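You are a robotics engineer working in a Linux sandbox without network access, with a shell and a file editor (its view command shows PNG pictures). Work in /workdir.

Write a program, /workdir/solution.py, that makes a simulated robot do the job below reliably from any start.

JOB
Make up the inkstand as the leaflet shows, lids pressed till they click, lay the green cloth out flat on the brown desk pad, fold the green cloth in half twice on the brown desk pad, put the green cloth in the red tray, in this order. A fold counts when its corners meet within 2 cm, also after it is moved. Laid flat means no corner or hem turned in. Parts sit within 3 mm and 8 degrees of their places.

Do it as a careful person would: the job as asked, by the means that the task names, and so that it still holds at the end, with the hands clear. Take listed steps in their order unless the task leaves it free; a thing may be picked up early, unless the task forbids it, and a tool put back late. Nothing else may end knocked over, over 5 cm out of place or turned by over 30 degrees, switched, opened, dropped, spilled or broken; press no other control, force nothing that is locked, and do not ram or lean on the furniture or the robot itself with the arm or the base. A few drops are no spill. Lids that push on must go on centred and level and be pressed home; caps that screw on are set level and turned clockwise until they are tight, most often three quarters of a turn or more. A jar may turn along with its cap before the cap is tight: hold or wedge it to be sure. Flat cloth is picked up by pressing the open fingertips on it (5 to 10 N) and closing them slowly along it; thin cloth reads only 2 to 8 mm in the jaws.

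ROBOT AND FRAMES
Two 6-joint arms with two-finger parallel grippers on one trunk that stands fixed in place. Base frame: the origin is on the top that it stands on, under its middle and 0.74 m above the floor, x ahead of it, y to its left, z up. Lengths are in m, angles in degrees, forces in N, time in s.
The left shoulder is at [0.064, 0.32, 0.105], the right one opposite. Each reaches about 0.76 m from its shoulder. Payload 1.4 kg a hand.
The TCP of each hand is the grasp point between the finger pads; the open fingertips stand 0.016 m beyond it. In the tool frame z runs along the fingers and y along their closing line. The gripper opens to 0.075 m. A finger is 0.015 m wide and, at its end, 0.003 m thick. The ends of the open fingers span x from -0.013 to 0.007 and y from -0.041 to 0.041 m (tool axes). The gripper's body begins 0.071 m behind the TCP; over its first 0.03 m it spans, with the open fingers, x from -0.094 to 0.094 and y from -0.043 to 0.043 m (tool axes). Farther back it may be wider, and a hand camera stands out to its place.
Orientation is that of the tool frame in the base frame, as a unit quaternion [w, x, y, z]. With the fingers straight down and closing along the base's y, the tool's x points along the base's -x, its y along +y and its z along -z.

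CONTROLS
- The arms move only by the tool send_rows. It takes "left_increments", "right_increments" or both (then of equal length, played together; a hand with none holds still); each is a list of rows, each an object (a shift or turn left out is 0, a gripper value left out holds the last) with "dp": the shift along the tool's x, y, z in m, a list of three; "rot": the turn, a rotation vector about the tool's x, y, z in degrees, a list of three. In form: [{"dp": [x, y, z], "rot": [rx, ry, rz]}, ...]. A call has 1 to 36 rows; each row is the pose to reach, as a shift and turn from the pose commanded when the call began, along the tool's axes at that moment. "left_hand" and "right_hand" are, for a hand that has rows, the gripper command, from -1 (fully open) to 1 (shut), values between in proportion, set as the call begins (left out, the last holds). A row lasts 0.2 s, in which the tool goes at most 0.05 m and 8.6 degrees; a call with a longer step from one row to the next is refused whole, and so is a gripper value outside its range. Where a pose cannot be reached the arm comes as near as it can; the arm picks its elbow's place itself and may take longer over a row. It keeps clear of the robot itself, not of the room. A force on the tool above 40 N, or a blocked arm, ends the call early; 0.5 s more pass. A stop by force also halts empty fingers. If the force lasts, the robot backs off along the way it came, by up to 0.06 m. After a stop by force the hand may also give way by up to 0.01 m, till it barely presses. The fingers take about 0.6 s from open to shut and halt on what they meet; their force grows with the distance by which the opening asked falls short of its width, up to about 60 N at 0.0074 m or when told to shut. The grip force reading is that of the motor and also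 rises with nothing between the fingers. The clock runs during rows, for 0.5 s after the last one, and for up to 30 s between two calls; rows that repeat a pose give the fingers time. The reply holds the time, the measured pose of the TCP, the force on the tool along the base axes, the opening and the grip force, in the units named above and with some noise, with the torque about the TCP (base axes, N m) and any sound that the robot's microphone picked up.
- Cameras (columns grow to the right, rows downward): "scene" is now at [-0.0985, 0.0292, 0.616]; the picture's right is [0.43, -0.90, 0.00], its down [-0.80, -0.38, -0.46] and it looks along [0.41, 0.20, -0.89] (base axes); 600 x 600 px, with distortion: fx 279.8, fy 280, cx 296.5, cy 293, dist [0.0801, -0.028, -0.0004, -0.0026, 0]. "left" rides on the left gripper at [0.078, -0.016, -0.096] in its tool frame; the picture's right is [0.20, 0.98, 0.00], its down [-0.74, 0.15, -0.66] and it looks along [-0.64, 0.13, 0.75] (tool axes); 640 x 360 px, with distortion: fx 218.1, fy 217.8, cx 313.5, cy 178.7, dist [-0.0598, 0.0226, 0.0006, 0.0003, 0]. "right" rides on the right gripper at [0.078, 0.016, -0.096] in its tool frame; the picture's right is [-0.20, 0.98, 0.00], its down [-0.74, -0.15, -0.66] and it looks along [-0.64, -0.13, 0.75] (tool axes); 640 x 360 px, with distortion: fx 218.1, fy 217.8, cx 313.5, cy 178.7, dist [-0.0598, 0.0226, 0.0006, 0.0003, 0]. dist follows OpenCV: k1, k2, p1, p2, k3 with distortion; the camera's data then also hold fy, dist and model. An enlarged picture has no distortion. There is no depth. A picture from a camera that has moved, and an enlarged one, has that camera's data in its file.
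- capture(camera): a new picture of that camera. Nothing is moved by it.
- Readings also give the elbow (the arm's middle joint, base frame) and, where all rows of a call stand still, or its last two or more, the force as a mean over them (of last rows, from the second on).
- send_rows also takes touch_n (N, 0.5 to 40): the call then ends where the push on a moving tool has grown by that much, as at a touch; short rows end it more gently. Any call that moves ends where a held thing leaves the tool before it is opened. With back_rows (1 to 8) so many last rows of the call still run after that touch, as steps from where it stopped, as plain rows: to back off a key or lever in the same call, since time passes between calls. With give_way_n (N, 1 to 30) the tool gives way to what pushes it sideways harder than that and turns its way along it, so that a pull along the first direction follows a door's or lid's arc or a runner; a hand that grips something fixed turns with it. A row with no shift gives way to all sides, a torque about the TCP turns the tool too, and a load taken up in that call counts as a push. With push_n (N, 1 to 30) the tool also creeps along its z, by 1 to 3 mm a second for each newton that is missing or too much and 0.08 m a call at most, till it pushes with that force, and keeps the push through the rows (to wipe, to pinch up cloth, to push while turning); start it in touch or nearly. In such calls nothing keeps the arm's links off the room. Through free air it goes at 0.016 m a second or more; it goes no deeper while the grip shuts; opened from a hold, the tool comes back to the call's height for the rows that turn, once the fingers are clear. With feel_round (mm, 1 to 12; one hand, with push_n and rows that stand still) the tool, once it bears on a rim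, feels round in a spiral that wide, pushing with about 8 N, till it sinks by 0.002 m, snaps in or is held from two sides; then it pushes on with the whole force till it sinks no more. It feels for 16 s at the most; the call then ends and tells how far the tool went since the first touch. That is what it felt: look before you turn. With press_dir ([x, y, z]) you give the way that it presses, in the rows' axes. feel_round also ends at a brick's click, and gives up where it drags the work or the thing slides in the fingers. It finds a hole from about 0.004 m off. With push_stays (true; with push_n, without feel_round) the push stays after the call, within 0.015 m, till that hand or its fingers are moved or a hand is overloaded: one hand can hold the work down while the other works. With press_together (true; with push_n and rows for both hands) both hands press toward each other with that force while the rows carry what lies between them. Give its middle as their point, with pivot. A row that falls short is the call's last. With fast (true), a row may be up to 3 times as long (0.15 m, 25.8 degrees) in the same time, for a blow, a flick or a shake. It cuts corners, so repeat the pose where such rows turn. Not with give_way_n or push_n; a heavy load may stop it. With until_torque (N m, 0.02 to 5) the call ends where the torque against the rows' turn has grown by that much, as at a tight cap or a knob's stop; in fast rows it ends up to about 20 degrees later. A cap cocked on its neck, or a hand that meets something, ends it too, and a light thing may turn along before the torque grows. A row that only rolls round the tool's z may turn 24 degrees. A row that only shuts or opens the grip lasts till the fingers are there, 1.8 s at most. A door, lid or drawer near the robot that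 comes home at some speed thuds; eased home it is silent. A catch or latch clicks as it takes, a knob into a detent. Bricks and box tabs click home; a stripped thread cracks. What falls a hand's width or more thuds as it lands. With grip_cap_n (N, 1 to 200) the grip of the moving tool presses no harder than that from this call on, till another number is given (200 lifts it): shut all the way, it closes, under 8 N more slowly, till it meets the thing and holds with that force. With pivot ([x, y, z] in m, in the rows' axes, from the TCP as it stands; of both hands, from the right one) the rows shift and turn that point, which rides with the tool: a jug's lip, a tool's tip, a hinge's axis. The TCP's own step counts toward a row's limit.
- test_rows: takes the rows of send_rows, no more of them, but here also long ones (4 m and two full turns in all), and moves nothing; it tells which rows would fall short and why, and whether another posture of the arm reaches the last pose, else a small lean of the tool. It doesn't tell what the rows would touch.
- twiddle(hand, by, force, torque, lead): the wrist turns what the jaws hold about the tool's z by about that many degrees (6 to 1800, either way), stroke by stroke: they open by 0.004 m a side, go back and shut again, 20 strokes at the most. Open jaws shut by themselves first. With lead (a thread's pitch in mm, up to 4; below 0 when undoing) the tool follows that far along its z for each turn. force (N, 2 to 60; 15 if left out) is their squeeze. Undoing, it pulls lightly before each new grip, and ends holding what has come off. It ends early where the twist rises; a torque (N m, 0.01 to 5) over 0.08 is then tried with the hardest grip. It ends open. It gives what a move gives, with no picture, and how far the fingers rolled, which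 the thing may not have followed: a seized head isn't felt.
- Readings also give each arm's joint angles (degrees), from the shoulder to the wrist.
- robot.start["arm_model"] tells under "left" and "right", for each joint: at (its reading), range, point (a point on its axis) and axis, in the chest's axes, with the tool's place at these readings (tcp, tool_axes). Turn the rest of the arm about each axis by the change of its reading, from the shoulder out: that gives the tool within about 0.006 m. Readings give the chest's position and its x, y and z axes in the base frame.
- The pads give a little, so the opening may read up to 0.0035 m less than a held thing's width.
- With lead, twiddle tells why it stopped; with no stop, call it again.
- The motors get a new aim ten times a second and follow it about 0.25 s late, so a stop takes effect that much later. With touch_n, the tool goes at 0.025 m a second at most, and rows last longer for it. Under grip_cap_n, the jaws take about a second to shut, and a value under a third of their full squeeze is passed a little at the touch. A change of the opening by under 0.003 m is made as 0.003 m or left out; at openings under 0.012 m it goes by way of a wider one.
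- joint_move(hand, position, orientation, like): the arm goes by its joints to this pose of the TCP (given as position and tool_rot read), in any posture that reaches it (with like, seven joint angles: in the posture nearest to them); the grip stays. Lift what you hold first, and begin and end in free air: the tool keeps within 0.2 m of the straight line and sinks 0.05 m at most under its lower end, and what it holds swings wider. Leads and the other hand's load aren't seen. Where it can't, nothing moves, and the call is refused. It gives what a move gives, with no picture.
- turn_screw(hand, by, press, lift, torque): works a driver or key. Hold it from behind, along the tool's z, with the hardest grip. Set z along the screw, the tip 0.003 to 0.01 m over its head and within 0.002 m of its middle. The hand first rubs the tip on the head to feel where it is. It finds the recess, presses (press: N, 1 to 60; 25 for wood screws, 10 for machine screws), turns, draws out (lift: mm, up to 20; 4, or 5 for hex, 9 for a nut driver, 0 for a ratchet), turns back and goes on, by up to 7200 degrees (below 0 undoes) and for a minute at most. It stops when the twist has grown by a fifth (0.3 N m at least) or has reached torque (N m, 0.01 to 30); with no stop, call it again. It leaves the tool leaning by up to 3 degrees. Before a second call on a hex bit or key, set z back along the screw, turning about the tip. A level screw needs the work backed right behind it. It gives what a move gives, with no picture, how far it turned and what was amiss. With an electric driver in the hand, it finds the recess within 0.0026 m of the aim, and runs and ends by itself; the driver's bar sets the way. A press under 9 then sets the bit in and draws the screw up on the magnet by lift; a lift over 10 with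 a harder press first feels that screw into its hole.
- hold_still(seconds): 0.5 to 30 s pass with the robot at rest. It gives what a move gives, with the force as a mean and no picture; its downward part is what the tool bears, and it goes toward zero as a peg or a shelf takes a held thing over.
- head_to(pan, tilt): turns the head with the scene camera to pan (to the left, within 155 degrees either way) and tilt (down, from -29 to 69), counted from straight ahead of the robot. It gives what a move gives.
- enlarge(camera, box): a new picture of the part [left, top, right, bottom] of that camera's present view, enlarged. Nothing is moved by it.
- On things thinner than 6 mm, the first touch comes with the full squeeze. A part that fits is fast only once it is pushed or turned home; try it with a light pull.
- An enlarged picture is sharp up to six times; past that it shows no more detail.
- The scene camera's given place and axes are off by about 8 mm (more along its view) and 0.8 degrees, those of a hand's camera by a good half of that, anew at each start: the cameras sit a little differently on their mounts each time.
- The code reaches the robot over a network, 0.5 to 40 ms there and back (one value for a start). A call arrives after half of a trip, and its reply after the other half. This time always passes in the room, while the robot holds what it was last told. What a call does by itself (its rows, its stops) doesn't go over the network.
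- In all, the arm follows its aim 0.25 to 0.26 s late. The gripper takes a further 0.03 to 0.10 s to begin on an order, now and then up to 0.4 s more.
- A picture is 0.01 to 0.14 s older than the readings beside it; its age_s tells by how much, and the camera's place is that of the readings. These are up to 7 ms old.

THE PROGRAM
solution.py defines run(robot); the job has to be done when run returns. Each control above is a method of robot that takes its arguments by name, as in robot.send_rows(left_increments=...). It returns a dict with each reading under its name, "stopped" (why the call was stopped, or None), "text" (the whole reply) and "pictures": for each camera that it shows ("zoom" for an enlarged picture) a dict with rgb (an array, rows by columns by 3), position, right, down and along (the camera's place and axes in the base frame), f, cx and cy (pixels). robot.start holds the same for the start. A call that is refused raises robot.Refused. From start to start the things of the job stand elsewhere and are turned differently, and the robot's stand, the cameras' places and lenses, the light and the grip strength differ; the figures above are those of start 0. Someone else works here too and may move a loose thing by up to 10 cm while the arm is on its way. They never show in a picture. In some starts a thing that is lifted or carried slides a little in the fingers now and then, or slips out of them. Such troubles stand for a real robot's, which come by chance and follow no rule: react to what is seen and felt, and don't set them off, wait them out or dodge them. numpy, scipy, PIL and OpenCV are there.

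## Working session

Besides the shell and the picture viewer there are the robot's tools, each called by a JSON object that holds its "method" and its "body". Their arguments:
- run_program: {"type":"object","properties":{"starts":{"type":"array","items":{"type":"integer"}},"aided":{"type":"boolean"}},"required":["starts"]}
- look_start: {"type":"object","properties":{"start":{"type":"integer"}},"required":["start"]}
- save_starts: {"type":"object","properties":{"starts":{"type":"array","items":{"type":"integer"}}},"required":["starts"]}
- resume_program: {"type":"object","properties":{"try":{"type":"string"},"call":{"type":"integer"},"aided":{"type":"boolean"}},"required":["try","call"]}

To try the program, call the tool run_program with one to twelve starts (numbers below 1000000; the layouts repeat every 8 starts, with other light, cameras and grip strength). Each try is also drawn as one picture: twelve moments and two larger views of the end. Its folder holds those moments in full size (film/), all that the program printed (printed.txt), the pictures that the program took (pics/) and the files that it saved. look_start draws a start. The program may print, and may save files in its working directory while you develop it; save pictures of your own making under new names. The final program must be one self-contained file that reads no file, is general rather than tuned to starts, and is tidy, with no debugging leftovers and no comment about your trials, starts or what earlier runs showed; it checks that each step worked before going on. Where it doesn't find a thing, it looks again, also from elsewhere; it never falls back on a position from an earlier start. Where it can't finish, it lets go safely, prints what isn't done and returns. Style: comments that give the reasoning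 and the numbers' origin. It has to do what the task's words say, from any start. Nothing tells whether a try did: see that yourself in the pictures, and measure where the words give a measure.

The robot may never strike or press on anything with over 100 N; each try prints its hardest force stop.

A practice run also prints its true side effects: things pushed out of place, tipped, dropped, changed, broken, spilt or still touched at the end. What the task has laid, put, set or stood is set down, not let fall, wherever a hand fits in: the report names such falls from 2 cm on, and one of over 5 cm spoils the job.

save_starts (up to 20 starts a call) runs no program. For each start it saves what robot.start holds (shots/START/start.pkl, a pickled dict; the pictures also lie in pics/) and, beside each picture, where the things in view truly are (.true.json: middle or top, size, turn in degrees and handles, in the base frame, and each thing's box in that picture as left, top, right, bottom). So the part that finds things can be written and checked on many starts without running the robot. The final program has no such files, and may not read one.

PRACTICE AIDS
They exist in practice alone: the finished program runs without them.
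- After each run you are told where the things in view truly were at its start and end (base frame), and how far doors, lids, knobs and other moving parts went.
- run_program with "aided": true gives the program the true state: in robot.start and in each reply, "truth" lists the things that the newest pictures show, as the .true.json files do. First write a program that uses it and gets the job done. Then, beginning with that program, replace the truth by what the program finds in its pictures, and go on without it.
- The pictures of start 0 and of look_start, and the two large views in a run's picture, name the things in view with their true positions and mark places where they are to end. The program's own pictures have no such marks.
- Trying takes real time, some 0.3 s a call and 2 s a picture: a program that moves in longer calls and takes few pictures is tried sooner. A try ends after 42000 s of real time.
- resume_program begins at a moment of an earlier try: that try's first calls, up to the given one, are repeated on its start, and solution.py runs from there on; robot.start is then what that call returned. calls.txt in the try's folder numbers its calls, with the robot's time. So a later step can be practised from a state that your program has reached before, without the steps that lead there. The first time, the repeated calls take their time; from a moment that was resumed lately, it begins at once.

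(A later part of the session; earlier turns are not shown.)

```bash
cd /workdir && cat src/c_rig.py
```

```text
# ------------------------------------------------------------------- arms

FULL_OPENING = 0.076  # m of opening for a gripper command of -1; the jaws stop at 0.075
TIP = 0.016           # the fingertips stand this far beyond the TCP
# Each start has its own errors. The arm: six joint offsets and the sag of three joints (degrees)
# and a shift of the whole (m). A camera: turn (degrees) and shift (m) on its mount, and its lens.
ARM_SD = [1.2, 1.0, 1.0, 3.0, 3.0, 3.0, 0.7, 1.2, 1.2, 0.012, 0.012, 0.006]
HAND_CAMERA_SD = [0.5] * 3 + [0.006] * 3 + [0.006] * 3
HEAD_CAMERA_SD = [0.9] * 3 + [0.010] * 3 + [0.006] * 3
PLAY_SD = [0.08, 0.08, 0.08, 0.2, 0.2, 0.2]  # degrees; backlash, different after every move
TIPS = np.array([0.004, 0.0, TIP])  # the point between the very ends of the fingers
POLE = np.r_[[[0, 0, 0.02, 0.055]], chain([0, 0, 0.06, 0.036], [-0.16, 0, 0.58, 0.036], 16)]  # bears the head


def over(tips, R):
    """The pose that puts the fingertips at this point."""
    return np.asarray(tips, float) - R @ TIPS, R


def between(a, b, share):
    return a[0] + (b[0] - a[0]) * share, a[1] @ turn(turn_of(a[1].T @ b[1]) * share)


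def rows_for(a, b, step):
    """Rows needed between two poses; 7 degrees a row stay under the limit of 8.6."""
    return max(1, int(np.ceil(max(length(b[0] - a[0]) / step, length(turn_of(a[1].T @ b[1])) / 7))))


def true_joints(q, errors):
    """Joint angles as they truly are, from those read. A joint sags as its load reaches out."""
    upper, fore, hand = np.radians([q[1], q[1] + q[2] - ELBOW_STRAIGHT, q[1] + q[2] + q[3]])
    hand_out = np.sin(hand) * np.sin(np.radians(q[4]))
    fore_out = np.sin(fore) - 1 + 0.3 * hand_out
    sag = errors[6:9] * [np.sin(upper) - 0.3 + 0.7 * fore_out, fore_out, hand_out]
    return q + errors[:6] + np.r_[0, sag, 0, 0]


class Arm:
    """One arm. All poses that go in and out are true ones; only aim and read are the motors'."""

    def __init__(self, rig, side):
        self.rig, self.side = rig, side
        start = rig.robot.start
        self.take_readings(start)
        self.aim, self.opening = self.read, self.width
        model, camera = start['arm_model'][side], View(start['pictures'][side])
        R = Rotation.from_matrix(np.array(model['tool_axes']).T).as_matrix()
        self.mount = (R.T @ (camera.p - self.read[0]), R.T @ camera.R)
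        self.lens = camera.moved(*self.mount)  # the whole picture, in the tool's axes
        self.unknowns = [side + ' arm', side + ' camera']
        rig.model.add(self.unknowns[0], 0.0, ARM_SD)
        rig.model.add(self.unknowns[1], 0.0, HAND_CAMERA_SD)

    def take_readings(self, reply):
        w, x, y, z = reply[self.side + '_tool_rot']
        self.read = (np.array(reply[self.side + '_position'], float), Rotation.from_quat([x, y, z, w]).as_matrix())
        self.width = reply[self.side + '_width']
        self.force = np.array(reply[self.side + '_ft_force'], float)

    def truly(self, pose):
        errors = self.rig.model[self.unknowns[0]]
        p, R = forward(self.side, true_joints(inverse(self.side, *pose), errors))
        return p + errors[9:], R

    def as_read(self, pose):
        errors = self.rig.model[self.unknowns[0]]
        wanted = inverse(self.side, pose[0] - errors[9:], pose[1])
        q = wanted
        for _ in range(3):
            q = q + wanted - true_joints(q, errors)
        return forward(self.side, q)

    @property
    def pose(self):
        return self.truly(self.read)

    @property
    def goal(self):
        return self.truly(self.aim)

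    @property
    def tips(self):
        p, R = self.pose
        return p + R @ TIPS

    @property
    def other(self):
        return self.rig.right if self is self.rig.left else self.rig.left

    def outward(self, point):
        return heading(np.asarray(point)[:2] - FOOT[self.side][:2])

    def margin(self, p, R):
        return margin(self.side, *self.as_read((np.asarray(p, float), R)))

    def balls(self, pose=None):
        pose = pose or self.goal
        return np.concatenate([hand_balls(self.side, *pose, self.opening), *link_balls(self.side, *pose)])

    def ease(self, pose, others=(), opening=None):
        """1 or more where a pose is comfortable, 0 where a joint is at its end or the arm touches.

        The robot keeps clear of itself by its readings, so that part is judged by them too.
        """
        opening, read = self.opening if opening is None else opening, self.as_read(pose)
        joints = margin(self.side, *read) / 8
        if joints < 0:
            return joints
        hand = hand_balls(self.side, *pose, opening)
        own = gap(hand_balls(self.side, *read, opening), np.r_[link_balls(self.side, *read)[0], POLE])
        bulky = hand[hand[:, 3] > 0.015]
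        room = min([gap(hand, balls) for balls in self.rig.obstacles.values()] + [(bulky[:, 2] - bulky[:, 3]).min()])
        return min(joints, own / 0.015, room / 0.01, gap(self.balls(pose), others) / 0.04)

    def lean(self, tips, yaw, pitch=0):
        """The pose for the fingertips at this point that leans in or out no more than it must."""
        out = self.outward(tips)
        wanted = down(np.clip(wrap(yaw - out), -105, 105), pitch)
        tried = []
        for tilt in sorted(range(-60, 101, 3), key=abs):
            pose = over(tips, rot('z', out) @ rot('y', -tilt) @ wanted)
            tried.append((self.ease(pose), pose))
            if tried[-1][0] >= 1:
                break
        return max(tried, key=lambda option: option[0])[1]

    def line(self, p, R=None, step=0.03, start=None):
        start = start or self.goal
        end = (np.asarray(p, float), start[1] if R is None else R)
        n = rows_for(start, end, step)
        return [between(start, end, k / n) for k in range(1, n + 1)]

    def sweep(self, p, R, step=0.035, start=None):
        """Poses on the way along which all joints turn evenly, so that none meets its limit."""
        a, b = (inverse(self.side, *self.as_read(pose)) for pose in (start or self.goal, (np.asarray(p, float), R)))
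        n = 2
        while True:
            poses = [forward(self.side, a + (b - a) * k / n) for k in range(n + 1)]
            worst = max(max(length(u[0] - v[0]) / step, length(turn_of(u[1].T @ v[1])) / 7)
                        for u, v in zip(poses, poses[1:]))
            if worst <= 1:
                return [self.truly(pose) for pose in poses[1:]]
            n = max(n + 1, int(n * worst))

    def way(self, p, R, start=None):
        """A clear way through free air: one sweep, or else two by the shortest of many detours."""
        ends, others = [start or self.goal, (np.asarray(p, float), R)], self.other.balls()
        a, b = (inverse(self.side, *self.as_read(pose)) for pose in ends)
        least = min(1.0, *(self.ease(pose, others) for pose in ends)) - 0.15
        lowest = min((p + R @ TIPS)[2] for p, R in ends) - 0.015

        def clear(q):
            pose = self.truly(forward(self.side, q))
            return (pose[0] + pose[1] @ TIPS)[2] > lowest and self.ease(pose, others) > least

        def open_between(a, b):
            return all(map(clear, np.linspace(a, b, 2 + int(np.abs(b - a).max() / 2.5))))

        if open_between(a, b):
            return self.sweep(*ends[1], start=ends[0])
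        rng = np.random.default_rng(0)
        detours = a + (b - a) * rng.random((600, 6)) + rng.normal(size=(600, 6)) * np.linspace(5, 45, 600)[:, None]
        for q in sorted(detours, key=lambda q: length(q - a) + length(q - b)):
            if (RANGES[:, 0] < q).all() and (q < RANGES[:, 1]).all() and open_between(q, a) and open_between(q, b):
                first = self.sweep(*self.truly(forward(self.side, q)), start=ends[0])
                return first + self.sweep(*ends[1], start=first[-1])
        raise Trouble('the %s arm finds no clear way' % self.side)

    def go(self, p, R, **options):
        return self.follow(self.way(p, R), **options)

    def follow(self, poses, opening=None, **options):
        return self.rig.play({self: poses}, {} if opening is None else {self: opening}, **options)

    def move(self, p, R=None, step=0.03, **options):
        return self.follow(self.line(p, R, step), **options)

    def swing(self, p, R, **options):
        return self.follow(self.sweep(p, R), **options)

    def grip(self, opening, rows=3, **options):
        return self.follow([self.goal] * rows, opening, rest=0, **options)

    def camera(self, view, x):
        """The view as it truly is, given x: the errors of arm and camera and the joints' play."""
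        p, R = forward(self.side, true_joints(view.joints, x[:12]) + x[21:27])
        p = p + x[9:12]
        seen = view.moved(p + R @ (self.mount[0] + x[15:18]), R @ turn(x[12:15]) @ self.mount[1], x[18:21])
        seen.tool = (p, R)
        return seen

    def from_tool(self, view, x=None):
        """The view in the tool's axes."""
        x = self.rig.model[self.unknowns[1]] if x is None else x
        return view.moved(self.mount[0] + x[3:6], turn(x[:3]) @ self.mount[1], x[6:9])

    def look(self, points=None, border=10):
        """A picture from the hand; with points (in the tool's axes), enlarged around them."""
        view = self.rig.shoot(self.side, self.from_tool(self.lens), points, border)
        return self.adopt(view)

    def adopt(self, view):
        R = view.R @ self.mount[1].T
        view.joints, view.width = inverse(self.side, view.p - R @ self.mount[0], R), self.width
        return self.camera(view, np.r_[self.rig.model.belief(self.unknowns)[0], np.zeros(6)])

    def fingers_in(self, view, grow=0.002):
        """An image that is 1 where the gripper hides the view (hulls measured in its pictures)."""
        mask, local = np.zeros(view.rgb.shape[:2], np.float32), self.from_tool(view)
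        finger = np.array([[0.007, 0, 0.017], [0.007, 0.004, 0.017], [0.0, 0, 0.017], [0.009, 0.008, -0.006],
                           [0.009, 0.027, -0.052], [0.009, 0, -0.052], [-0.035, 0, -0.045], [-0.08, 0, -0.07],
                           [-0.03, 0.03, -0.08], [-0.015, 0, -0.012]])
        hulls = [(finger + [0, view.width / 2, 0]) * [1, s, 1] for s in (-1, 1)]
        hulls.append(np.array([[x, y, z] for y in (-0.07, 0.07) for x, z in ((-0.095, -0.066), (0.0, -0.11))]))
        for hull in hulls:
            corners = cv2.convexHull(np.round(np.clip(local.project(hull), -9999, 9999)).astype(np.int32))
            cv2.fillConvexPoly(mask, corners, 1.0)
            cv2.polylines(mask, [corners], True, 1.0, 1 + int(2 * grow * view.f[0] / 0.12))
        return mask


class Rig:
    """The robot, with a model of the errors of its arms and cameras that it fits as it looks."""

    def __init__(self, robot):
        self.robot, self.model, self.obstacles = robot, Estimate(), {}
        self.model.add('head camera', 0.0, HEAD_CAMERA_SD)
        self.left, self.right = Arm(self, 'left'), Arm(self, 'right')
        self.head = View(robot.start['pictures']['scene'])

    def play(self, paths, openings=None, rest=2, free=True, **options):
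        """Move the arms along their lists of poses, together; returns the last reply.

        rest rows let the lagging arms arrive. free says that the move ends touching nothing.
        """
        n = max(len(path) for path in paths.values()) + rest
        paths = {arm: [arm.as_read(pose) for pose in path] for arm, path in paths.items()}
        paths = {arm: path + path[-1:] * (n - len(path)) for arm, path in paths.items()}
        for arm, opening in (openings or {}).items():
            arm.opening = opening
            options[arm.side + '_hand'] = float(np.clip(1 - 2 * opening / FULL_OPENING, -1, 1))
        done = 0
        while done < n:
            # A call takes 36 rows, and a turn is told without ambiguity up to half a circle.
            count = 1
            while done + count < n and count < 36 and all(
                    length(turn_of(arm.aim[1].T @ path[done + count][1])) < 165 for arm, path in paths.items()):
                count += 1
            rows = {arm.side + '_increments': [{'dp': (arm.aim[1].T @ (p - arm.aim[0])).tolist(),
                                                'rot': turn_of(arm.aim[1].T @ R).tolist()}
                                               for p, R in path[done:done + count]] for arm, path in paths.items()}
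            reply = self.robot.send_rows(**rows, **options)
            done += count
            reply['cut'] = bool(reply['stopped']) or 'out of reach' in reply['text']
            for arm in (self.left, self.right):
                arm.take_readings(reply)
            for arm, path in paths.items():
                arm.aim = path[done - 1]
                # Stops and pushes shift the commanded pose unseen; at rest it is the pose read.
                astray = length(arm.aim[0] - arm.read[0]) > 0.002 or length(turn_of(arm.aim[1].T @ arm.read[1])) > 0.8
                if reply['cut'] or 'push_n' in options or (free and rest and done == n and astray):
                    arm.aim = arm.read
            if reply['cut']:
                raise Trouble(reply['stopped'] or 'a pose was out of reach')
        return reply

    def travel(self, stations, step=0.025, **options):
        """Take the arms through their lists of poses, reaching each station at the same moment."""
        paths = {arm: [arm.goal] for arm in stations}
        for poses in zip(*stations.values()):
            n = max(rows_for(path[-1], pose, step) for path, pose in zip(paths.values(), poses))
            for path, pose in zip(paths.values(), poses):
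                path += [between(path[-1], pose, k / n) for k in range(1, n + 1)]
        return self.play({arm: path[1:] for arm, path in paths.items()}, **options)

    def shoot(self, camera, whole, points, border):
        if points is None:
            return View(self.robot.capture(camera=camera)['pictures'][camera])
        uv = whole.project(points).reshape(-1, 2)
        low, high = np.clip(uv.min(0) - border, 0, whole.size), np.clip(uv.max(0) + border, 0, whole.size)
        half = whole.size / 2 * max(((high - low) / whole.size).max(), 1 / 6)  # sharp up to six times
        middle = np.clip((low + high) / 2, half, whole.size - half)
        box = np.round(np.r_[middle - half, middle + half]).astype(int).tolist()
        return View(self.robot.enlarge(camera=camera, box=box)['pictures']['zoom'])

    def turn_head(self, pan, tilt):
        self.robot.head_to(pan=pan, tilt=tilt)
        self.head = self.shoot('scene', self.head, None, 0)

    def head_camera(self, view, x):
        p, R = view.given
        return view.moved(p + R @ x[3:6], R @ turn(x[:3]), x[6:9])

    def look(self, points=None, border=6):
        """A picture from the head; with points, enlarged around them."""
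        return self.adopt(self.shoot('scene', self.adopt(self.head), points, border))

    def adopt(self, view):
        view.given = (view.p, view.R)
        return self.head_camera(view, self.model['head camera'])
```

```bash
cd /workdir && cat src/m_cloth.py src/n_cloth.py
```

```text
# ------------------------------------------------------------------ cloth

CLOTH_SIDE = 0.31
CLOTH_PLAN = Plan((-0.08, -0.36), (0.50, 0.52), 0.001)
FOOT_PLATE = np.concatenate([chain([x, 0.205, 0, 0.012], [x, 0.395, 0, 0.012], 12) for x in (0.035, 0.06, 0.082)])
AROUND = np.array([[x, y, z] for x in (-1, 0, 1) for y in (-1, 0, 1) for z in (-1, 0, 1) if x or y or z], float)
GATHER = 0.05
EMPTY = 0.0005
STRIDE = 0.002  # between the points of an outline of the cloth
ASIDE = {'left': ([0.30, 0.47, 0.20], 35.0), 'right': ([0.36, -0.22, 0.16], 15.0)}


def cloth_in(rig, view, z):
    """The cells of the plan that show cloth in a picture from the head.

    In any light, green is 1.26 times as high against red on grey things as on the pad, and 2 times
    on the cloth. Its sheen is grey, so grey counts where nothing but the pad could be in view.
    """
    uv = view.project(at(CLOTH_PLAN.xy, z))
    rgb, seen = sample(blur(view.rgb, 1.0), uv) + 0.1, view.inside(uv)
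    robot = np.zeros(view.rgb.shape[:2], np.float32)
    for ball in np.r_[rig.left.balls(), rig.right.balls(), POLE[:8], FOOT_PLATE]:
        rim = view.project(ball[:3] + (ball[3] + 0.015) * unit(AROUND))
        cv2.fillConvexPoly(robot, cv2.convexHull(np.clip(rim, -9999, 9999).astype(np.int32)), 1.0)
    pad = rig.model['pad']
    bare = (np.abs((CLOTH_PLAN.xy - pad[:2]) @ rot('z', pad[2])[:2, :2]).max(-1) < PAD_SIDE / 2 - 0.006)
    bare &= seen & (sample(robot, uv) == 0)
    ratio = rgb[..., 1] / rgb[..., 0]
    if bare.any() and np.percentile(ratio[bare], 3) < 0.86:
        rig.pad_colour = np.median(rgb[bare & (ratio < 1.08 * np.percentile(ratio[bare], 3))], 0)
    red, green, _ = rig.pad_colour
    sure = rgb[..., 1] > 1.40 * green / red * rgb[..., 0] + 1.5
    sheen = bare & (ratio > 1.16 * green / red) & (rgb[..., 0] < 0.8 * red)
    mask = ndimage.binary_opening(seen & (sure | sheen), iterations=1)
    return ndimage.binary_fill_holes(largest(ndimage.binary_closing(mask, iterations=2), sure))


def largest(mask, weight):
    labels, count = ndimage.label(mask)
    return labels == 1 + np.argmax(np.bincount(labels.ravel(), weight.ravel())[1:]) if count else mask


class Patch:
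    """The cloth as the head sees it, taken to lie at the height z."""

    def __init__(self, rig, z=0.002):
        points = None
        for _ in range(2):
            self.view = rig.look(points, 14)
            self.mask = cloth_in(rig, self.view, z)
            self.area = self.mask.sum() * CLOTH_PLAN.cell ** 2
            if self.area < 0.03 * CLOTH_SIDE ** 2:
                raise Trouble('the cloth is not to be seen')
            points = at(CLOTH_PLAN.xy[self.mask][::37], z)
        self.middle = CLOTH_PLAN.xy[self.mask].mean(0)
        contour = cv2.findContours(self.mask.astype(np.uint8), cv2.RETR_EXTERNAL, cv2.CHAIN_APPROX_NONE)[0][0]
        rim = ndimage.gaussian_filter1d(CLOTH_PLAN.place(contour[:, 0]), 1.0, axis=0, mode='wrap')
        way = np.r_[0, np.cumsum(length(np.diff(rim, axis=0)))]
        self.rim = np.stack([np.interp(np.arange(0, way[-1], STRIDE), way, part) for part in rim.T], -1)

    def legs(self, reach):
        n = round(reach / STRIDE)
        return np.roll(self.rim, -n, 0) - self.rim, np.roll(self.rim, n, 0) - self.rim

    def angles(self, reach):
        """The inner angle of the outline at each of its points, between legs of this length."""
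        ahead, back = (np.degrees(np.arctan2(leg[:, 1], leg[:, 0])) for leg in self.legs(reach))
        return (back - ahead) % 360

    def inward(self, i, reach=0.03):
        return toward(heading(self.legs(reach)[0][i]) + self.angles(reach)[i] / 2)

    def cornerness(self, i):
        """Up to 1 for a true corner lying flat: folds are rounded, and meet a hem at any angle."""
        near, far = self.angles(0.012)[i], self.angles(0.03)[i]
        square = np.exp(-((near - 97) / 22) ** 2 - ((far - 93) / 16) ** 2)
        return max(square, 0.4 * (near < 90 and far < 90))

    def vertices(self, widest=150):
        angle = (self.angles(0.012) + self.angles(0.03)) / 2
        return np.flatnonzero((angle == ndimage.minimum_filter1d(angle, 17, mode='wrap')) & (angle < widest))

    def within(self, point, depth):
        """The nearest place that lies this far inside the outline."""
        inside = CLOTH_PLAN.xy[ndimage.distance_transform_edt(self.mask) * CLOTH_PLAN.cell >= depth]
        return inside[length(inside - point).argmin()]

    def along_hem(self, i, way, depth=0.009):
        """Places for two fingertips just inside the outline, from its point i on (way: 1 or -1)."""
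        outer = self.within(self.rim[i % len(self.rim)], depth)
        ahead = np.roll(self.rim, -i, 0)[::way]
        inner = self.within(ahead[np.argmax(length(ahead - outer) > GATHER)], depth)
        return outer, outer + GATHER * unit(inner - outer)

    def hems(self):
        """Pairs of true corners with a hem running from the first to the second, the surest first."""
        corners = self.vertices(130)
        return sorted(((self.cornerness(i) * self.cornerness(j), i, j) for i in corners for j in corners
                       if 0.7 < length(self.rim[j] - self.rim[i]) / CLOTH_SIDE < 1.07
                       and 0.82 < (j - i) % len(self.rim) * STRIDE / CLOTH_SIDE < 1.2), reverse=True)

    def quadrangle(self):
        """Corners of the four straight sides that fit the outline: near left, near right, far right, far left."""
        box = cv2.boxPoints(cv2.minAreaRect(self.rim.astype(np.float32))).astype(float)
        out = unit(box - np.roll(box, 1, 0)) + unit(box - np.roll(box, -1, 0))
        corners = box[np.argsort([(heading(v) - 90) % 360 for v in out])]
        for _ in range(3):
            nearest = self.off_sides(corners).argmin(0)
            if np.bincount(nearest, minlength=4).min() < 5:
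                break
            lines = [cv2.fitLine(self.rim[nearest == k] * 1000, cv2.DIST_L1, 0, 0.01, 0.01).ravel() for k in range(4)]
            lines = np.array([[-dy, dx, (dy * x - dx * y) / 1000] for dx, dy, x, y in lines], float)
            crossings = np.cross(np.roll(lines, 1, 0), lines)
            corners = crossings[:, :2] / crossings[:, 2:]
        return corners

    def off_sides(self, corners):
        """Distances of the outline's points from each side of a polygon."""
        sides, ways = np.roll(corners, -1, 0) - corners, self.rim - corners[:, None]
        share = np.clip(np.einsum('kni,ki->kn', ways, sides) / length(sides)[:, None] ** 2, 0, 1)
        return length(ways - share[..., None] * sides[:, None])


# --------------------------------------------------------- handling cloth

TOE, HEEL = 0.006, -0.008  # the flat end of a finger along the tool's x, felt by pressing it down aslant


def standing(spot, z, yaw, pitch):
    """The pose in which the ends of the fingers bear on either side of a spot."""
    R = down(yaw, pitch)
    return at(spot, z) - R @ [np.interp(pitch, [-5, 5], [HEEL, TOE]), 0, TIP], R


def pinch_pose(arm, outer, inner, others=()):
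    """How to stand with the fingertips on two places: a score up to 1, and the hand's yaw and pitch."""
    best, out, opening = (-np.inf, 0, 0), arm.outward(inner), length(outer - inner)
    square = heading(outer - inner) + 90
    for yaw in out + wrap(square + np.arange(0, 360, 7.5) - out):
        for pitch in range(-35, 56, 5):
            cost = (wrap(yaw - square, 180) / 40) ** 2 + (pitch / 70) ** 2 + ((yaw - out) / 400) ** 2
            if abs(yaw - out) <= 105 and 1 - cost > best[0]:
                poses = [standing(inner, -0.004, yaw, pitch), standing((outer + inner) / 2, 0.04, yaw, pitch)]
                ease = min(1.0, *(arm.ease(pose, others, opening) for pose in poses))
                best = max(best, (1 - 4 * (1 - ease) - cost, yaw, pitch))
    return best


def push(arm, poses, force, opening=None):
    return arm.follow(poses, opening, rest=0, push_n=force, press_dir=(arm.aim[1].T @ -UP).tolist(), grip_cap_n=40)


def press(arm, force):
    """Creep down until the hand bears with this force; it goes on pressing afterwards."""
    for _ in range(5):
        before = arm.tips[2]
        push(arm, [arm.goal] * 4, force)
        if before - arm.tips[2] < 0.0015:
            return


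def hover(arm, outer, inner, high=0.04, others=None):
    """Bring the two fingertips over two places of the cloth."""
    score, arm.yaw, arm.pitch = pinch_pose(arm, outer, inner, arm.other.balls() if others is None else others)
    if score < -1:
        raise Trouble('the %s hand cannot get at the cloth' % arm.side)
    spot, arm.opening = (outer + inner) / 2, length(outer - inner) - 0.003
    arm.spot, arm.inner = spot, np.sign(toward(arm.yaw + 90) @ (inner - outer))
    path = arm.way(*arm.lean(at(spot, high), arm.yaw, arm.pitch))
    arm.follow(path + arm.line(*standing(spot, 0.035, arm.yaw, arm.pitch), start=path[-1]), arm.opening)
    if score < 0.8: LOG('hover', arm.side, spot, 'score %.2f yaw %.0f pitch %.0f' % (score, arm.yaw, arm.pitch))


def alight(arm, force):
    arm.move(*standing(arm.spot, 0.006, arm.yaw, arm.pitch), 0.015)
    press(arm, force)


def gather(arm, meet=1.0):
    """Shut the pressing fingers on a ridge of cloth; meet 1 keeps the inner one still, 0 their middle."""
    (p, R), opening = arm.goal, arm.opening
    slide = meet * arm.inner * R[:, 1] * opening / 2
    try:
        push(arm, [(p + slide * min(k / 3, 1), R) for k in range(1, 7)], 7, 0.0)
        if arm.width > EMPTY:
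            arm.move(arm.goal[0] + 0.012 * UP + 0.4 * slide)
    except Trouble:
        pass
    LOG('pinch', arm.side, arm.spot, 'yaw %.0f pitch %.0f' % (arm.yaw, arm.pitch), 'width', arm.width)
    if arm.width > EMPTY:
        return True
    let_go(arm.rig, [arm])
    return False


def pinch(arm, outer, inner, meet=1.0, high=0.04):
    hover(arm, outer, inner, high)
    alight(arm, 7)
    return gather(arm, meet)


def carry(rig, routes, step=0.025, **options):
    """Lead the fingertips along routes of (x, y, z, yaw), leaning as little as can be."""
    routes = {arm: np.array([[*(arm.goal[0] + arm.goal[1] @ TIPS), arm.yaw], *route], float) for arm, route in routes.items()}
    counts = np.max([np.ceil(length(np.diff(route[:, :3], axis=0)) / 0.05 + 1e-6) for route in routes.values()], 0)
    stations = {}
    for arm, route in routes.items():
        fine = np.concatenate([np.linspace(a, b, int(n) + 1)[1:] for a, b, n in zip(route, route[1:], counts)])
        stations[arm], arm.yaw = [arm.lean(point[:3], point[3], arm.pitch) for point in fine], route[-1, 3]
        if min(arm.ease(q) for q in stations[arm]) < 0.6: LOG('carry', arm.side, 'tilt', [int(np.degrees(np.arccos(-q[1][2, 2]))) for q in stations[arm]], 'ease %.2f' % min(arm.ease(q) for q in stations[arm]))
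    return rig.travel(stations, step, free=False, **options)


def carry_between(rig, way, yaws, **options):
    """Lead both hands through stations of (x, y, z, span, turn): their middle, distance and turn from y."""
    return carry(rig, {arm: [[*(np.array([x, y]) + k * span / 2 * toward(turned + 90)), z, yaw + turned]
                             for x, y, z, span, turned in way]
                       for arm, k, yaw in zip((rig.left, rig.right), (1, -1), yaws)}, **options)


def tauten(rig, place, yaws, least, most):
    """Lift the cloth and draw the hands apart until it pulls; returns the span at which it is just taut."""
    L, R = rig.left, rig.right
    middle, turned = (L.tips + R.tips) / 2, wrap(heading(L.tips - R.tips) - 90)
    carry_between(rig, [(*(middle[:2] + place[:2]) / 2, 0.7 * place[2], least, turned / 2), (*place, least, 0)], yaws)
    pulls = [(R.force[1] - L.force[1]) / 2]
    for span in np.linspace(least, most, 2 + int(abs(most - least) / 0.015))[1:]:
        carry_between(rig, [(*place, span, 0)], yaws)
        pulls.append((R.force[1] - L.force[1]) / 2)
        if pulls[-1] > 4:
            span -= pulls[-1] / 400
            break
    LOG('tauten %.3f %.3f -> %.3f' % (least, most, span), np.array(pulls))
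    return span


def lift_off(rig, arms):
    rig.travel({arm: [arm.lean(arm.tips + [0, 0, 0.05], arm.yaw, arm.pitch)] for arm in arms})


def let_go(rig, arms, opening=0.04):
    rig.play({arm: [arm.goal] * 3 for arm in arms}, {arm: opening for arm in arms}, rest=0)
    lift_off(rig, arms)


def step_aside(rig, arms=None):
    for arm in arms or (rig.right, rig.left):
        if length(arm.tips - ASIDE[arm.side][0]) > 0.01:
            arm.go(*arm.lean(*ASIDE[arm.side]))


def slide(rig, moves):
    """Press lightly on the cloth and draw it over the desk; moves gives each hand's start and end."""
    for arm, (start, _) in moves.items():
        arm.yaw, arm.pitch, arm.opening = 0.0, 0.0, 0.01
        path = arm.way(*arm.lean(at(start, 0.04), 0.0))
        arm.follow(path + arm.line(*arm.lean(at(start, 0.007), 0.0), 0.015, path[-1]), arm.opening)
        press(arm, 4)
    carry(rig, {arm: [[*end, arm.tips[2], 0.0]] for arm, (_, end) in moves.items()}, 0.015)
    lift_off(rig, list(moves))


def put_down(rig):
    """After a mishap, lay whatever the hands still hold on the pad."""
    for arm in (rig.left, rig.right):
        if arm.opening == 0 and arm.width <= EMPTY:
            arm.grip(0.04)
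    holding = [arm for arm in (rig.left, rig.right) if arm.opening == 0]
    free = [arm for arm in (rig.right, rig.left) if arm not in holding]
    if any(arm.tips[2] < 0.03 for arm in free):
        lift_off(rig, free)
    for arm in free:
        step_aside(rig, [arm])
    if holding:
        shift = np.array([0.26, 0.15]) - np.mean([arm.tips[:2] for arm in holding], 0)
        try:
            carry(rig, {arm: [[*(arm.tips[:2] + shift), z, arm.yaw] for z in (max(arm.tips[2], 0.15), 0.03)] for arm in holding})
        except Trouble:
            pass
        let_go(rig, holding)


# -------------------------------------------------------- spreading cloth

def pinch_corner(arm, patch, i, way):
    """Pinch a hem at its corner; after a miss, look again and reach further in."""
    for depth in (0.009, 0.013, 0.018):
        if pinch(arm, *patch.along_hem(i, way, depth)):
            return depth + GATHER
        step_aside(arm.rig, [arm])
        last, patch = patch.rim[i], PATCH(arm.rig, 'again')
        i = max(patch.vertices(), key=lambda k: patch.cornerness(k) - length(patch.rim[k] - last) / 0.04)
    raise Trouble('the corner cannot be pinched')


def open_up(rig, patch):
    L, R = rig.left, rig.right
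    i = max(patch.vertices(), key=lambda i: patch.cornerness(i) - max(0, length(patch.rim[i] - FOOT['right'][:2]) - 0.54) / 0.04)
    if patch.area > 0.3 * CLOTH_SIDE ** 2:
        pinch_corner(R, patch, i, max((1, -1), key=lambda way: pinch_pose(R, *patch.along_hem(i, way))))
    else:
        tip = patch.view.on_level(patch.view.project(at(patch.rim[i], 0.002)), 0.008)[:2]
        if not pinch(R, tip + 0.001 * patch.inward(i), tip + 0.042 * patch.inward(i), 0.0, 0.10):
            raise Trouble('the corner cannot be pinched')
    route = [[0.28, 0.18, 0.25], [0.31, 0.20, 0.43], [0.30, 0.09, 0.37], [0.30, -0.05, 0.22], [0.30, -0.15, 0.09]]
    carry(rig, {R: [[*point, R.outward(point)] for point in route]}, 0.03)
    for _ in range(3):
        patch = Patch(rig)
        far = length(at(patch.rim, 0) - R.tips)
        tip = max(patch.vertices(), key=lambda i: far[i] + 0.05 * patch.cornerness(i))
        grips = [patch.along_hem(tip + way * round(0.055 / STRIDE), way, 0.012) for way in (1, -1)]
        grip = max(grips, key=lambda grip: pinch_pose(L, *grip, R.balls())[0] + 5 * length(grip[1] - R.tips[:2]))
        SHOWP(patch, 'kite', grip)
        if pinch(L, *grip, high=0.06):
            break
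        step_aside(rig, [L])
    else:
        raise Trouble('the hem cannot be pinched')
    yaws = (-45, 55)
    span = tauten(rig, np.array([0.30, 0.15, 0.28]), yaws, min(length(L.tips - R.tips), 0.31), 0.33)
    carry_between(rig, [(0.23, 0.14, 0.26, span, -8), (0.25, 0.14, 0.21, span, -5), (0.33, 0.16, 0.10, span, 5), (0.36, 0.17, 0.025, span, 10)], yaws)
    let_go(rig, [L, R])


def near_hem(rig, patch):
    for sure, i, j in patch.hems():
        if sure > 0.02 and abs(wrap(heading(patch.rim[i] - patch.rim[j]) - 90)) < 70:
            if min(pinch_pose(rig.left, *patch.along_hem(i, 1))[0], pinch_pose(rig.right, *patch.along_hem(j, -1))[0]) > -0.5:
                return i, j


LANE = 0.175


def lay_out(rig, patch, i, j):
    L, R = rig.left, rig.right
    span = CLOTH_SIDE - pinch_corner(R, patch, j, -1) - pinch_corner(L, patch, i, 1)
    L.pitch = R.pitch = 0
    span = tauten(rig, np.array([0.40, LANE, 0.32]), (0, 0), span, span + 0.035)
    carry_between(rig, [(x, LANE, z, span, 0) for x, z in [(0.48, 0.28), (0.49, 0.12), (0.41, 0.04), (0.25, 0.028)]], (0, 0))
    carry_between(rig, [(0.26, LANE, 0.006, span - 0.04, 0)], (0, 0), step=0.01)
    for arm in (L, R):
        press(arm, 5)
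    inner = {arm: arm.tips for arm in (L, R)}
    carry(rig, {arm: [[*(inner[arm] + [0, k * GATHER / 2, 0]), 0]] for arm, k in ((L, 1), (R, -1))}, 0.009,
          openings={L: GATHER, R: GATHER})
    carry(rig, {arm: [[*(inner[arm] + [-0.04, k * (GATHER / 2 + 0.02), 0]), 0]] for arm, k in ((L, 1), (R, -1))}, 0.012)
    lift_off(rig, [L, R])


def corner_gaps(patch, corners):
    return length(patch.rim - corners[:, None]).min(1)


def spread_out(rig, rounds=7):
    L, R = rig.left, rig.right
    home = rig.model['pad'][0] + PAD_SIDE / 2 - CLOTH_SIDE
    stretched = False
    for _ in range(rounds):
        step_aside(rig)
        patch = PATCH(rig, 'free')
        q = patch.quadrangle()
        sides, gaps, ragged = length(q - np.roll(q, -1, 0)), corner_gaps(patch, q), patch.off_sides(q).min(0).max()
        LOG([(patch.rim[i].round(3).tolist(), int(patch.angles(0.012)[i]), int(patch.angles(0.03)[i]), round(patch.cornerness(i), 2), round(length(CORNERS()[:, :2] - patch.rim[i]).min(), 3)) for i in patch.vertices(125)])
        LOG('sides', sides, 'gaps', gaps, 'ragged %.3f' % ragged)
        MARK(rig, 'free%d' % _calls[0])
        if patch.area > 0.95 * CLOTH_SIDE ** 2 and q[:2, 0].mean() < home + 0.015:
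            return patch
        try:
            hem = near_hem(rig, patch)
            if sides[[0, 2]].min() > 0.295 and gaps[:2].max() < 0.012 and ragged < 0.015 and patch.area > 0.6 * CLOTH_SIDE ** 2:
                LOG('DO draw in')
                ahead = unit(q[3] - q[0] + q[2] - q[1]) * 0.025
                slide(rig, {arm: (q[1] + (q[0] - q[1]) * share + ahead, [home + 0.025, LANE + (share - 0.5) * CLOTH_SIDE])
                            for arm, share in ((R, 0.06), (L, 0.60))})
            elif hem and sides[2] > 0.295 and patch.area > 0.65 * CLOTH_SIDE ** 2 and not stretched:
                LOG('DO stretch')
                stretched = True
                slide(rig, {arm: (patch.within(patch.rim[i], 0.012), [0.21, LANE + k * (CLOTH_SIDE / 2 - 0.012)])
                            for arm, i, k in ((R, hem[1], -1), (L, hem[0], 1))})
            elif hem:
                LOG('DO lay out')
                stretched = False
                lay_out(rig, patch, *hem)
            else:
                LOG('DO open up')
                stretched = True
                open_up(rig, patch)
        except Trouble as trouble:
            LOG('TROUBLE', trouble)
            put_down(rig)
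    raise Trouble('the cloth does not come to lie flat')


# ---------------------------------------------------------- folding cloth

def first_fold(rig, patch):
    L, R = rig.left, rig.right
    q = patch.quadrangle()
    for arm, a, b in ((R, q[1], q[2]), (L, q[0], q[3])):
        spot, along = (a + b) / 2 + 0.018 * unit(q.mean(0) - (a + b) / 2), unit(b - a) * GATHER / 2
        if not pinch(arm, spot + along, spot - along, 0.0):
            raise Trouble('a hem cannot be pinched')
    span, yaws = length(L.tips - R.tips) + 0.003, (90 * np.sign(L.yaw), 90)
    carry_between(rig, [(x, y, z, span, turned) for x, y, z, turned in
                        [(0.27, LANE, 0.10, 0), (0.33, 0.18, 0.16, 0), (0.48, 0.20, 0.16, 0), (0.48, 0.20, 0.06, 0), (0.43, 0.20, 0.025, 0),
                         (0.33, 0.185, 0.02, 15), (0.27, 0.168, 0.02, 15), (0.234, 0.16, 0.006, 15)]], yaws)
    let_go(rig, [L, R], 0.06)
```

```bash
cd /workdir && cat src/dbg.py src/exp.py tools/lib.py tools/b.sh tools/d.sh tools/base_geo.py; nproc
```

```text
# ---- development only
import time, pickle, os, sys
from PIL import Image
np.set_printoptions(precision=4, suppress=True, linewidth=220, legacy='1.25')
_n = [0]; _log = open('log.txt', 'a'); _T0 = time.time(); _calls = [0]; _t = [0.0]; TRUTH = {}
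def LOG(*a):
    print('[%d %.0fs]' % (_calls[0], _t[0]), *a, file=_log, flush=True)
def SAVE(name, im):
    _n[0] += 1
    Image.fromarray(np.clip(im, 0, 255).astype(np.uint8)).save('d%03d_%s.jpg' % (_n[0], name.split(' ')[0]), quality=88)
    return _n[0]
def DRAW(v, Es, sc=1):
    im = cv2.resize(np.clip(v.rgb if hasattr(v, 'rgb') else v, 0, 255).astype(np.uint8), None, fx=sc, fy=sc, interpolation=cv2.INTER_CUBIC)
    for E, col in zip(Es, [(0, 255, 0), (255, 0, 255), (0, 255, 255), (0, 0, 255)] * 9):
        for q in np.asarray(E).reshape(-1, 2):
            cv2.circle(im, tuple(int(round(t)) for t in np.clip((q + 0.5) * sc - 0.5, -9, 9999)), 1, col, -1)
    return im
def DEBUG_FIT(name, fit):
    uv = fit.outline(fit.x)[:, 0]
    im = DRAW(fit.view, [uv[fit.found], uv[~fit.found]])
    im[cv2.Canny((fit.hidden * 255).astype(np.uint8), 50, 100) > 0] = (0, 0, 255)
    k = SAVE(name, im)
    LOG('fit', k, name, 'n', fit.count, 'share %.2f surprise %.1f rms %.2f' % (fit.share, fit.surprise, fit.misfit(fit.x).std() if fit.count else 0))
class Spy:
    def __init__(s, robot):
        s._r = robot; s.start = robot.start; s.Refused = robot.Refused; s.note(robot.start)
    def note(s, r):
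        T = r.get('truth') or []
        if isinstance(T, dict): T = T.get('things', [])
        for n in set(t['name'] for t in T): TRUTH[n] = [t for t in T if t['name'] == n]
    def __getattr__(s, k):
        def f(**kw):
            r = getattr(s._r, k)(**kw); _calls[0] += 1; _t[0] = r.get('t', _t[0]); s.note(r)
            if k not in ('capture', 'enlarge'):
                extra = [l for l in r['text'].split('\n') if not l.startswith(('left_', 'right_', 'chest', 'head', 't:', 'left joints allow', 'right joints allow', 'stops so far'))]
                if extra: LOG('   >>', k, extra)
            return r
        return f
def CLOTH(tag=''):
    for t in TRUTH.get('green cloth', []):
        LOG('CLOTH', tag, t.get('own_corners'), t.get('lies_open'), t.get('top_z'), {k: t[k] for k in t if k not in ('name', 'centre', 'corners', 'top_z', 'own_corners', 'lies_open', 'box')})
def MARK(rig, tag, **extra):
    m = rig.model
    pickle.dump(dict(model=(m.slots, m.x, m.prior, m.sd, m.cov), arms=[(a.aim, a.opening, a.mount, a.lens.__dict__) for a in (rig.left, rig.right)], head=rig.head.__dict__, start=rig.robot.start, calls=_calls[0], extra=extra, state=[{k: getattr(a, k) for k in ('yaw', 'pitch', 'inner') if hasattr(a, k)} for a in (rig.left, rig.right)], more={k: v for k, v in rig.__dict__.items() if k not in ('robot', 'model', 'left', 'right', 'head')}), open('mark_%s.pkl' % tag, 'wb'))
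    LOG('MARK', tag)
def RESUME(robot, path):
    d = pickle.load(open(path, 'rb')); robot = Spy(robot); robot.start = d['start']; rig = Rig(robot); m = rig.model
    m.slots, m.x, m.prior, m.sd, m.cov = d['model']; rig.head.__dict__ = d['head']; _calls[0] = d['calls']
    r = robot.hold_still(seconds=0.5)
    for a, s in zip((rig.left, rig.right), d['arms']):
        a.aim, a.opening, a.mount, a.lens.__dict__ = s; a.take_readings(r)
    for a, s in zip((rig.left, rig.right), d.get('state', ())): a.__dict__.update(s)
    rig.__dict__.update(d.get('more', {}))
    return rig, d['extra']
PADBOX = at(np.array([[0, 0], [0.45, 0], [0.45, 0.42], [0.1, 0.42]]), 0.0)
def SHOT(rig, tag, z=0.0):
    v = rig.look(np.r_[PADBOX, at(np.array([[0.25, 0.15]]), z)]); SAVE(tag, v.rgb); CLOTH(tag); return v
def CORNERS():
    return np.array(TRUTH['green cloth'][0]['own_corners'])
def TEST(arm, poses):
    rows = [{'dp': (arm.aim[1].T @ (p - arm.aim[0])).tolist(), 'rot': turn_of(arm.aim[1].T @ R).tolist()} for p, R in map(arm.as_read, poses)]
    return arm.rig.robot._r.test_rows(**{arm.side + '_increments': rows})['text']
def PATCH(rig, tag, marks=(), z=0.002):
    P = Patch(rig, z); SHOWP(P, tag, marks); return P
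def SHOWP(P, tag, marks=()):
    im = CLOTH_PLAN.picture(P.view, 0.002)[0]
    pts = [CLOTH_PLAN.pixel(P.rim[::3]), CLOTH_PLAN.pixel(CORNERS()) if TRUTH else []]
    im = DRAW(im * (170 / np.percentile(im[..., 0], 70)), pts)
    for q in pts[1]: cv2.circle(im, tuple(int(t) for t in q), 4, (255, 0, 255), 1)
    for m in marks: cv2.circle(im, tuple(int(t) for t in CLOTH_PLAN.pixel(np.asarray(m))), 6, (0, 255, 255), 2)
    k = SAVE(tag, im[::-1, ::-1][30:480, 70:620]); CLOTH('%d %s area %.2f' % (k, tag, P.area / CLOTH_SIDE ** 2))
    pickle.dump((P.rim, P.view.__dict__, CORNERS() if TRUTH else None), open('patch%03d.pkl' % k, 'wb')) if 0 else None
HB = np.array([[0.38, 0.38, 0], [0.38, -0.05, 0.32], [0.38, 0.38, 0.32], [0.38, -0.05, 0.]])
def SEE(rig, tag, B=None):
    v = rig.look(HB if B is None else B); CLOTH(tag); SAVE(tag, DRAW(v, [[], v.project(CORNERS())] if TRUTH else [])[80:520]); return v
def NEAR(rig, tag, p, r=0.05):
    v = rig.look(np.asarray(p) + r * unit(AROUND), 0); SAVE(tag, cv2.resize(v.rgb, (300, 300), interpolation=cv2.INTER_AREA) * 1.2); return v
def HAND(arm, tag):
    v = arm.look(TIPS + 0.04 * unit(AROUND), 0); SAVE(tag, cv2.resize(v.rgb[:, 140:500], (300, 300), interpolation=cv2.INTER_AREA) * 1.2); return v
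def run(robot):
    import traceback
    try: main(robot)
    except Exception as e: LOG('FAILED', repr(e), [(f.name, f.lineno) for f in traceback.extract_tb(e.__traceback__)][1:])
def trial(arm, edge, along, inward, inset, w, force, cap, pitch):
    spot = edge + inset * inward
    yaw = min((heading(inward), heading(-inward)), key=lambda y: abs(wrap(y - arm.outward(spot))))
    arm.yaw, arm.pitch, arm.spot = yaw, pitch, spot
    arm.go(*standing(spot, 0.035, yaw, pitch), opening=w)
    alight(arm, force); arm.rig.look(); c0 = CORNERS()
    arm.follow([arm.goal] * (6 if cap > 8 else 14), 0.0, rest=0, push_n=float(force), press_dir=(arm.aim[1].T @ -UP).tolist(), grip_cap_n=float(cap))
    w1 = arm.width
    arm.follow([(arm.goal[0] + UP * (0.002 + force / 2000), arm.goal[1])] * 3, 0.0, rest=0, grip_cap_n=40)
    HAND(arm, 'h'); arm.rig.look()
    LOG('TRIAL inset', inset, 'w', w, 'F', force, 'cap', cap, 'pitch', pitch, '->', w1, arm.width, ((CORNERS() - c0)[:, :2] @ along * 1000).round())
    press(arm, force); push(arm, [arm.goal] * 5, force, w)
    arm.move(arm.goal[0] + 0.04 * UP)
def main(robot):
    rig = Rig(Spy(robot)); L, R = rig.left, rig.right
    calibrate(rig); MARK(rig, 'cal')
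    P = spread_out(rig)
    first_fold(rig, P)
    step_aside(rig); P = PATCH(rig, 'strip'); MARK(rig, 'strip')
    rng = np.random.default_rng(int(abs(rig.head.f[0]) * 1000))
    for k in range(3):
        q = P.quadrangle(); a, b = [(q[2], q[3]), (q[1], q[2]), (q[3], q[0])][k]
        d = unit(b - a)
        trial([L, R, L][k], (a + b) / 2, d, np.array([-d[1], d[0]]), rng.choice([0.004, 0.015]), rng.choice([0.047, 0.072]), int(rng.choice([7, 14])), rng.choice([40, 40, 7]), 0)
        step_aside(rig); P = Patch(rig)
import glob, os, pickle, json, sys
os.makedirs('/tmp/w', exist_ok=True); os.chdir('/tmp/w')
for f in sorted(glob.glob('/workdir/src/[a-y]_*.py')) + ['/workdir/src/dbg.py']:
    exec(compile(open(f).read(), f, 'exec'))
def loadpic(path):
    d = json.load(open(path[:-4] + '.json')); d['rgb'] = np.array(Image.open(path).convert('RGB')); return d
class Fake:
    Refused = Exception
    def __init__(s, start): s.start = start
def offline(mark):
    d = pickle.load(open('/workdir/runs/' + mark, 'rb')); rig = Rig(Fake(d['start'])); m = rig.model
    m.slots, m.x, m.prior, m.sd, m.cov = d['model']; rig.head.__dict__ = d['head']
    for a, s in zip((rig.left, rig.right), d['arms']):
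        a.aim, a.opening, a.mount, a.lens.__dict__ = s; a.read = a.aim
    return rig, d['extra']
def show(ims, cols, name='m'):
    h = max(i.shape[0] for i in ims); w = max(i.shape[1] for i in ims); rows = -(-len(ims) // cols)
    W = np.zeros((h * rows, w * cols, 3), np.uint8)
    for k, i in enumerate(ims):
        i = np.clip(i, 0, 255); i = np.dstack([i] * 3) if i.ndim == 2 else i
        W[k // cols * h:k // cols * h + i.shape[0], k % cols * w:k % cols * w + i.shape[1]] = i
    Image.fromarray(W).save('/workdir/pics/%s.png' % name)
#!/bin/bash
cd /workdir/src; cat [a-y]_*.py dbg.py ${1:-exp.py} > ../solution.py; python3 -m py_compile ../solution.py
#!/bin/bash
# montage of the debug pictures of a run: d.sh cols scale [pattern] [run]
d=${4:-$(ls -d /workdir/runs/* | sort | tail -1)}
[ -d $d ] || d=/workdir/runs/$d
rm -f /workdir/pics/m.png; ls $d/d*.jpg >/dev/null 2>&1 && python3 /workdir/tools/mont.py /workdir/pics/m.png $1 $2 $(ls $d/d*.jpg | grep -E "${3:-.}")
echo $d
exec(open('/workdir/tools/common.py').read())
import pickle
ZT=0.024
def base_model(g):
    u1,u2,sq,r1,r0,v0=g/1000
    c=rectangle(0,0,ZT,0.236,0.08)
    E=[segment(c[0],c[1],40),segment(c[1],c[1]+[0,0.06,0],12),segment(c[0]+[0,0.06,0],c[0],12)]
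    for s in(-1,1):
        E+=[polygon(rectangle(s*u1,v0,ZT,sq,sq)[::-1],0.005),arc(s*u2,v0,ZT,r1/2,20,0,-360)]
    E.append(arc(0,v0,ZT,r0/2,20,0,-360))
    return np.concatenate(E)
g0=np.array([48,98,39.6,21.6,25.6,0])
def proj(v,x,E):
    return v.pixels((E-v.p-x[3:6]/1000)@(turn(x[:3])@v.R))
def fitview(v,E):
    feat=np.log(np.maximum(v.rgb@np.float32([1,1,-1]),0)+30)
    k=v.f[0]/218
    b=cv2.GaussianBlur(feat,(0,0),2.0*k)
    G=np.dstack([cv2.Sobel(b,-1,1,0),cv2.Sobel(b,-1,0,1)])/8*k
    rng=np.random.default_rng(0)
    best=np.zeros(6)
    for sd,n in((1,4000),(0.4,1500),(0.15,600)):
        X=best+rng.normal(size=(n,6))*[3,3,2,6,6,6]*sd;X[0]=best
        U=v.pixels(np.einsum('knji,kil->knjl',E[None,::2]-v.p-X[:,None,None,3:]/1000,turn(X[:,:3])@v.R))
        sc=(np.clip((sample(G,U[:,:,0])*normals(U)).sum(-1),-0.01,0.06)*v.inside(U[:,:,0])).mean(1)
        best=X[sc.argmax()]
    x=best;fb=cv2.GaussianBlur(np.maximum((255*(v.rgb/255)**2.2)@np.float32([1,1,-1]),0),(0,0),0.7)
    for reach in(5*k,3*k,3,2):
        U=proj(v,x,E);q,n,st=find(fb,U,reach);ok=(st>5)&v.inside(q)
        if ok.sum()<60: return None
        s=least_squares(lambda x:((proj(v,x,E[ok,0])-q[ok])*n[ok]).sum(1),x,loss='cauchy',f_scale=reach/6);x=s.x
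    ok[ok]=abs(s.fun)<0.8
    return x,q,n,ok,sc.max()
if __name__=='__main__':
  D=[];ims=[]
  for st in(0,1,3,4):
    b=things(st,'inkstand base')[0];Rb=rot('z',b['yaw']);pb=np.array(b['centre'])*[1,1,0]
    for f in sorted(glob.glob(f'/workdir/runs/009_start{st}/pics/*.png')):
        if 'scene' in f or 'right' in f: continue
        v=load(f)
        if v.p[2]>0.5: continue
        E=base_model(g0)@Rb.T+pb
        if v.inside(v.project(E[:,0])).mean()<0.3: continue
        o=fitview(v,E)
        if o is None: continue
        x,q,n,ok,sc=o
        r=((proj(v,x,E[ok,0])-q[ok])*n[ok]).sum(1)
        print(st,f[-12:],v.p,x,ok.sum(),'%.2f'%r.std())
        if st==0: ims.append(draw(v,[proj(v,x,E[ok,0]),proj(v,x,E[~ok,0])],sc=1))
        v.rgb=None;D.append((st,v,Rb,pb,x,q,n,ok))
  pickle.dump([(a[0],a[1].name)+a[2:] for a in D],open('/workdir/tools/basefits.pkl','wb'))
  grid(ims[:12],3)
2
```

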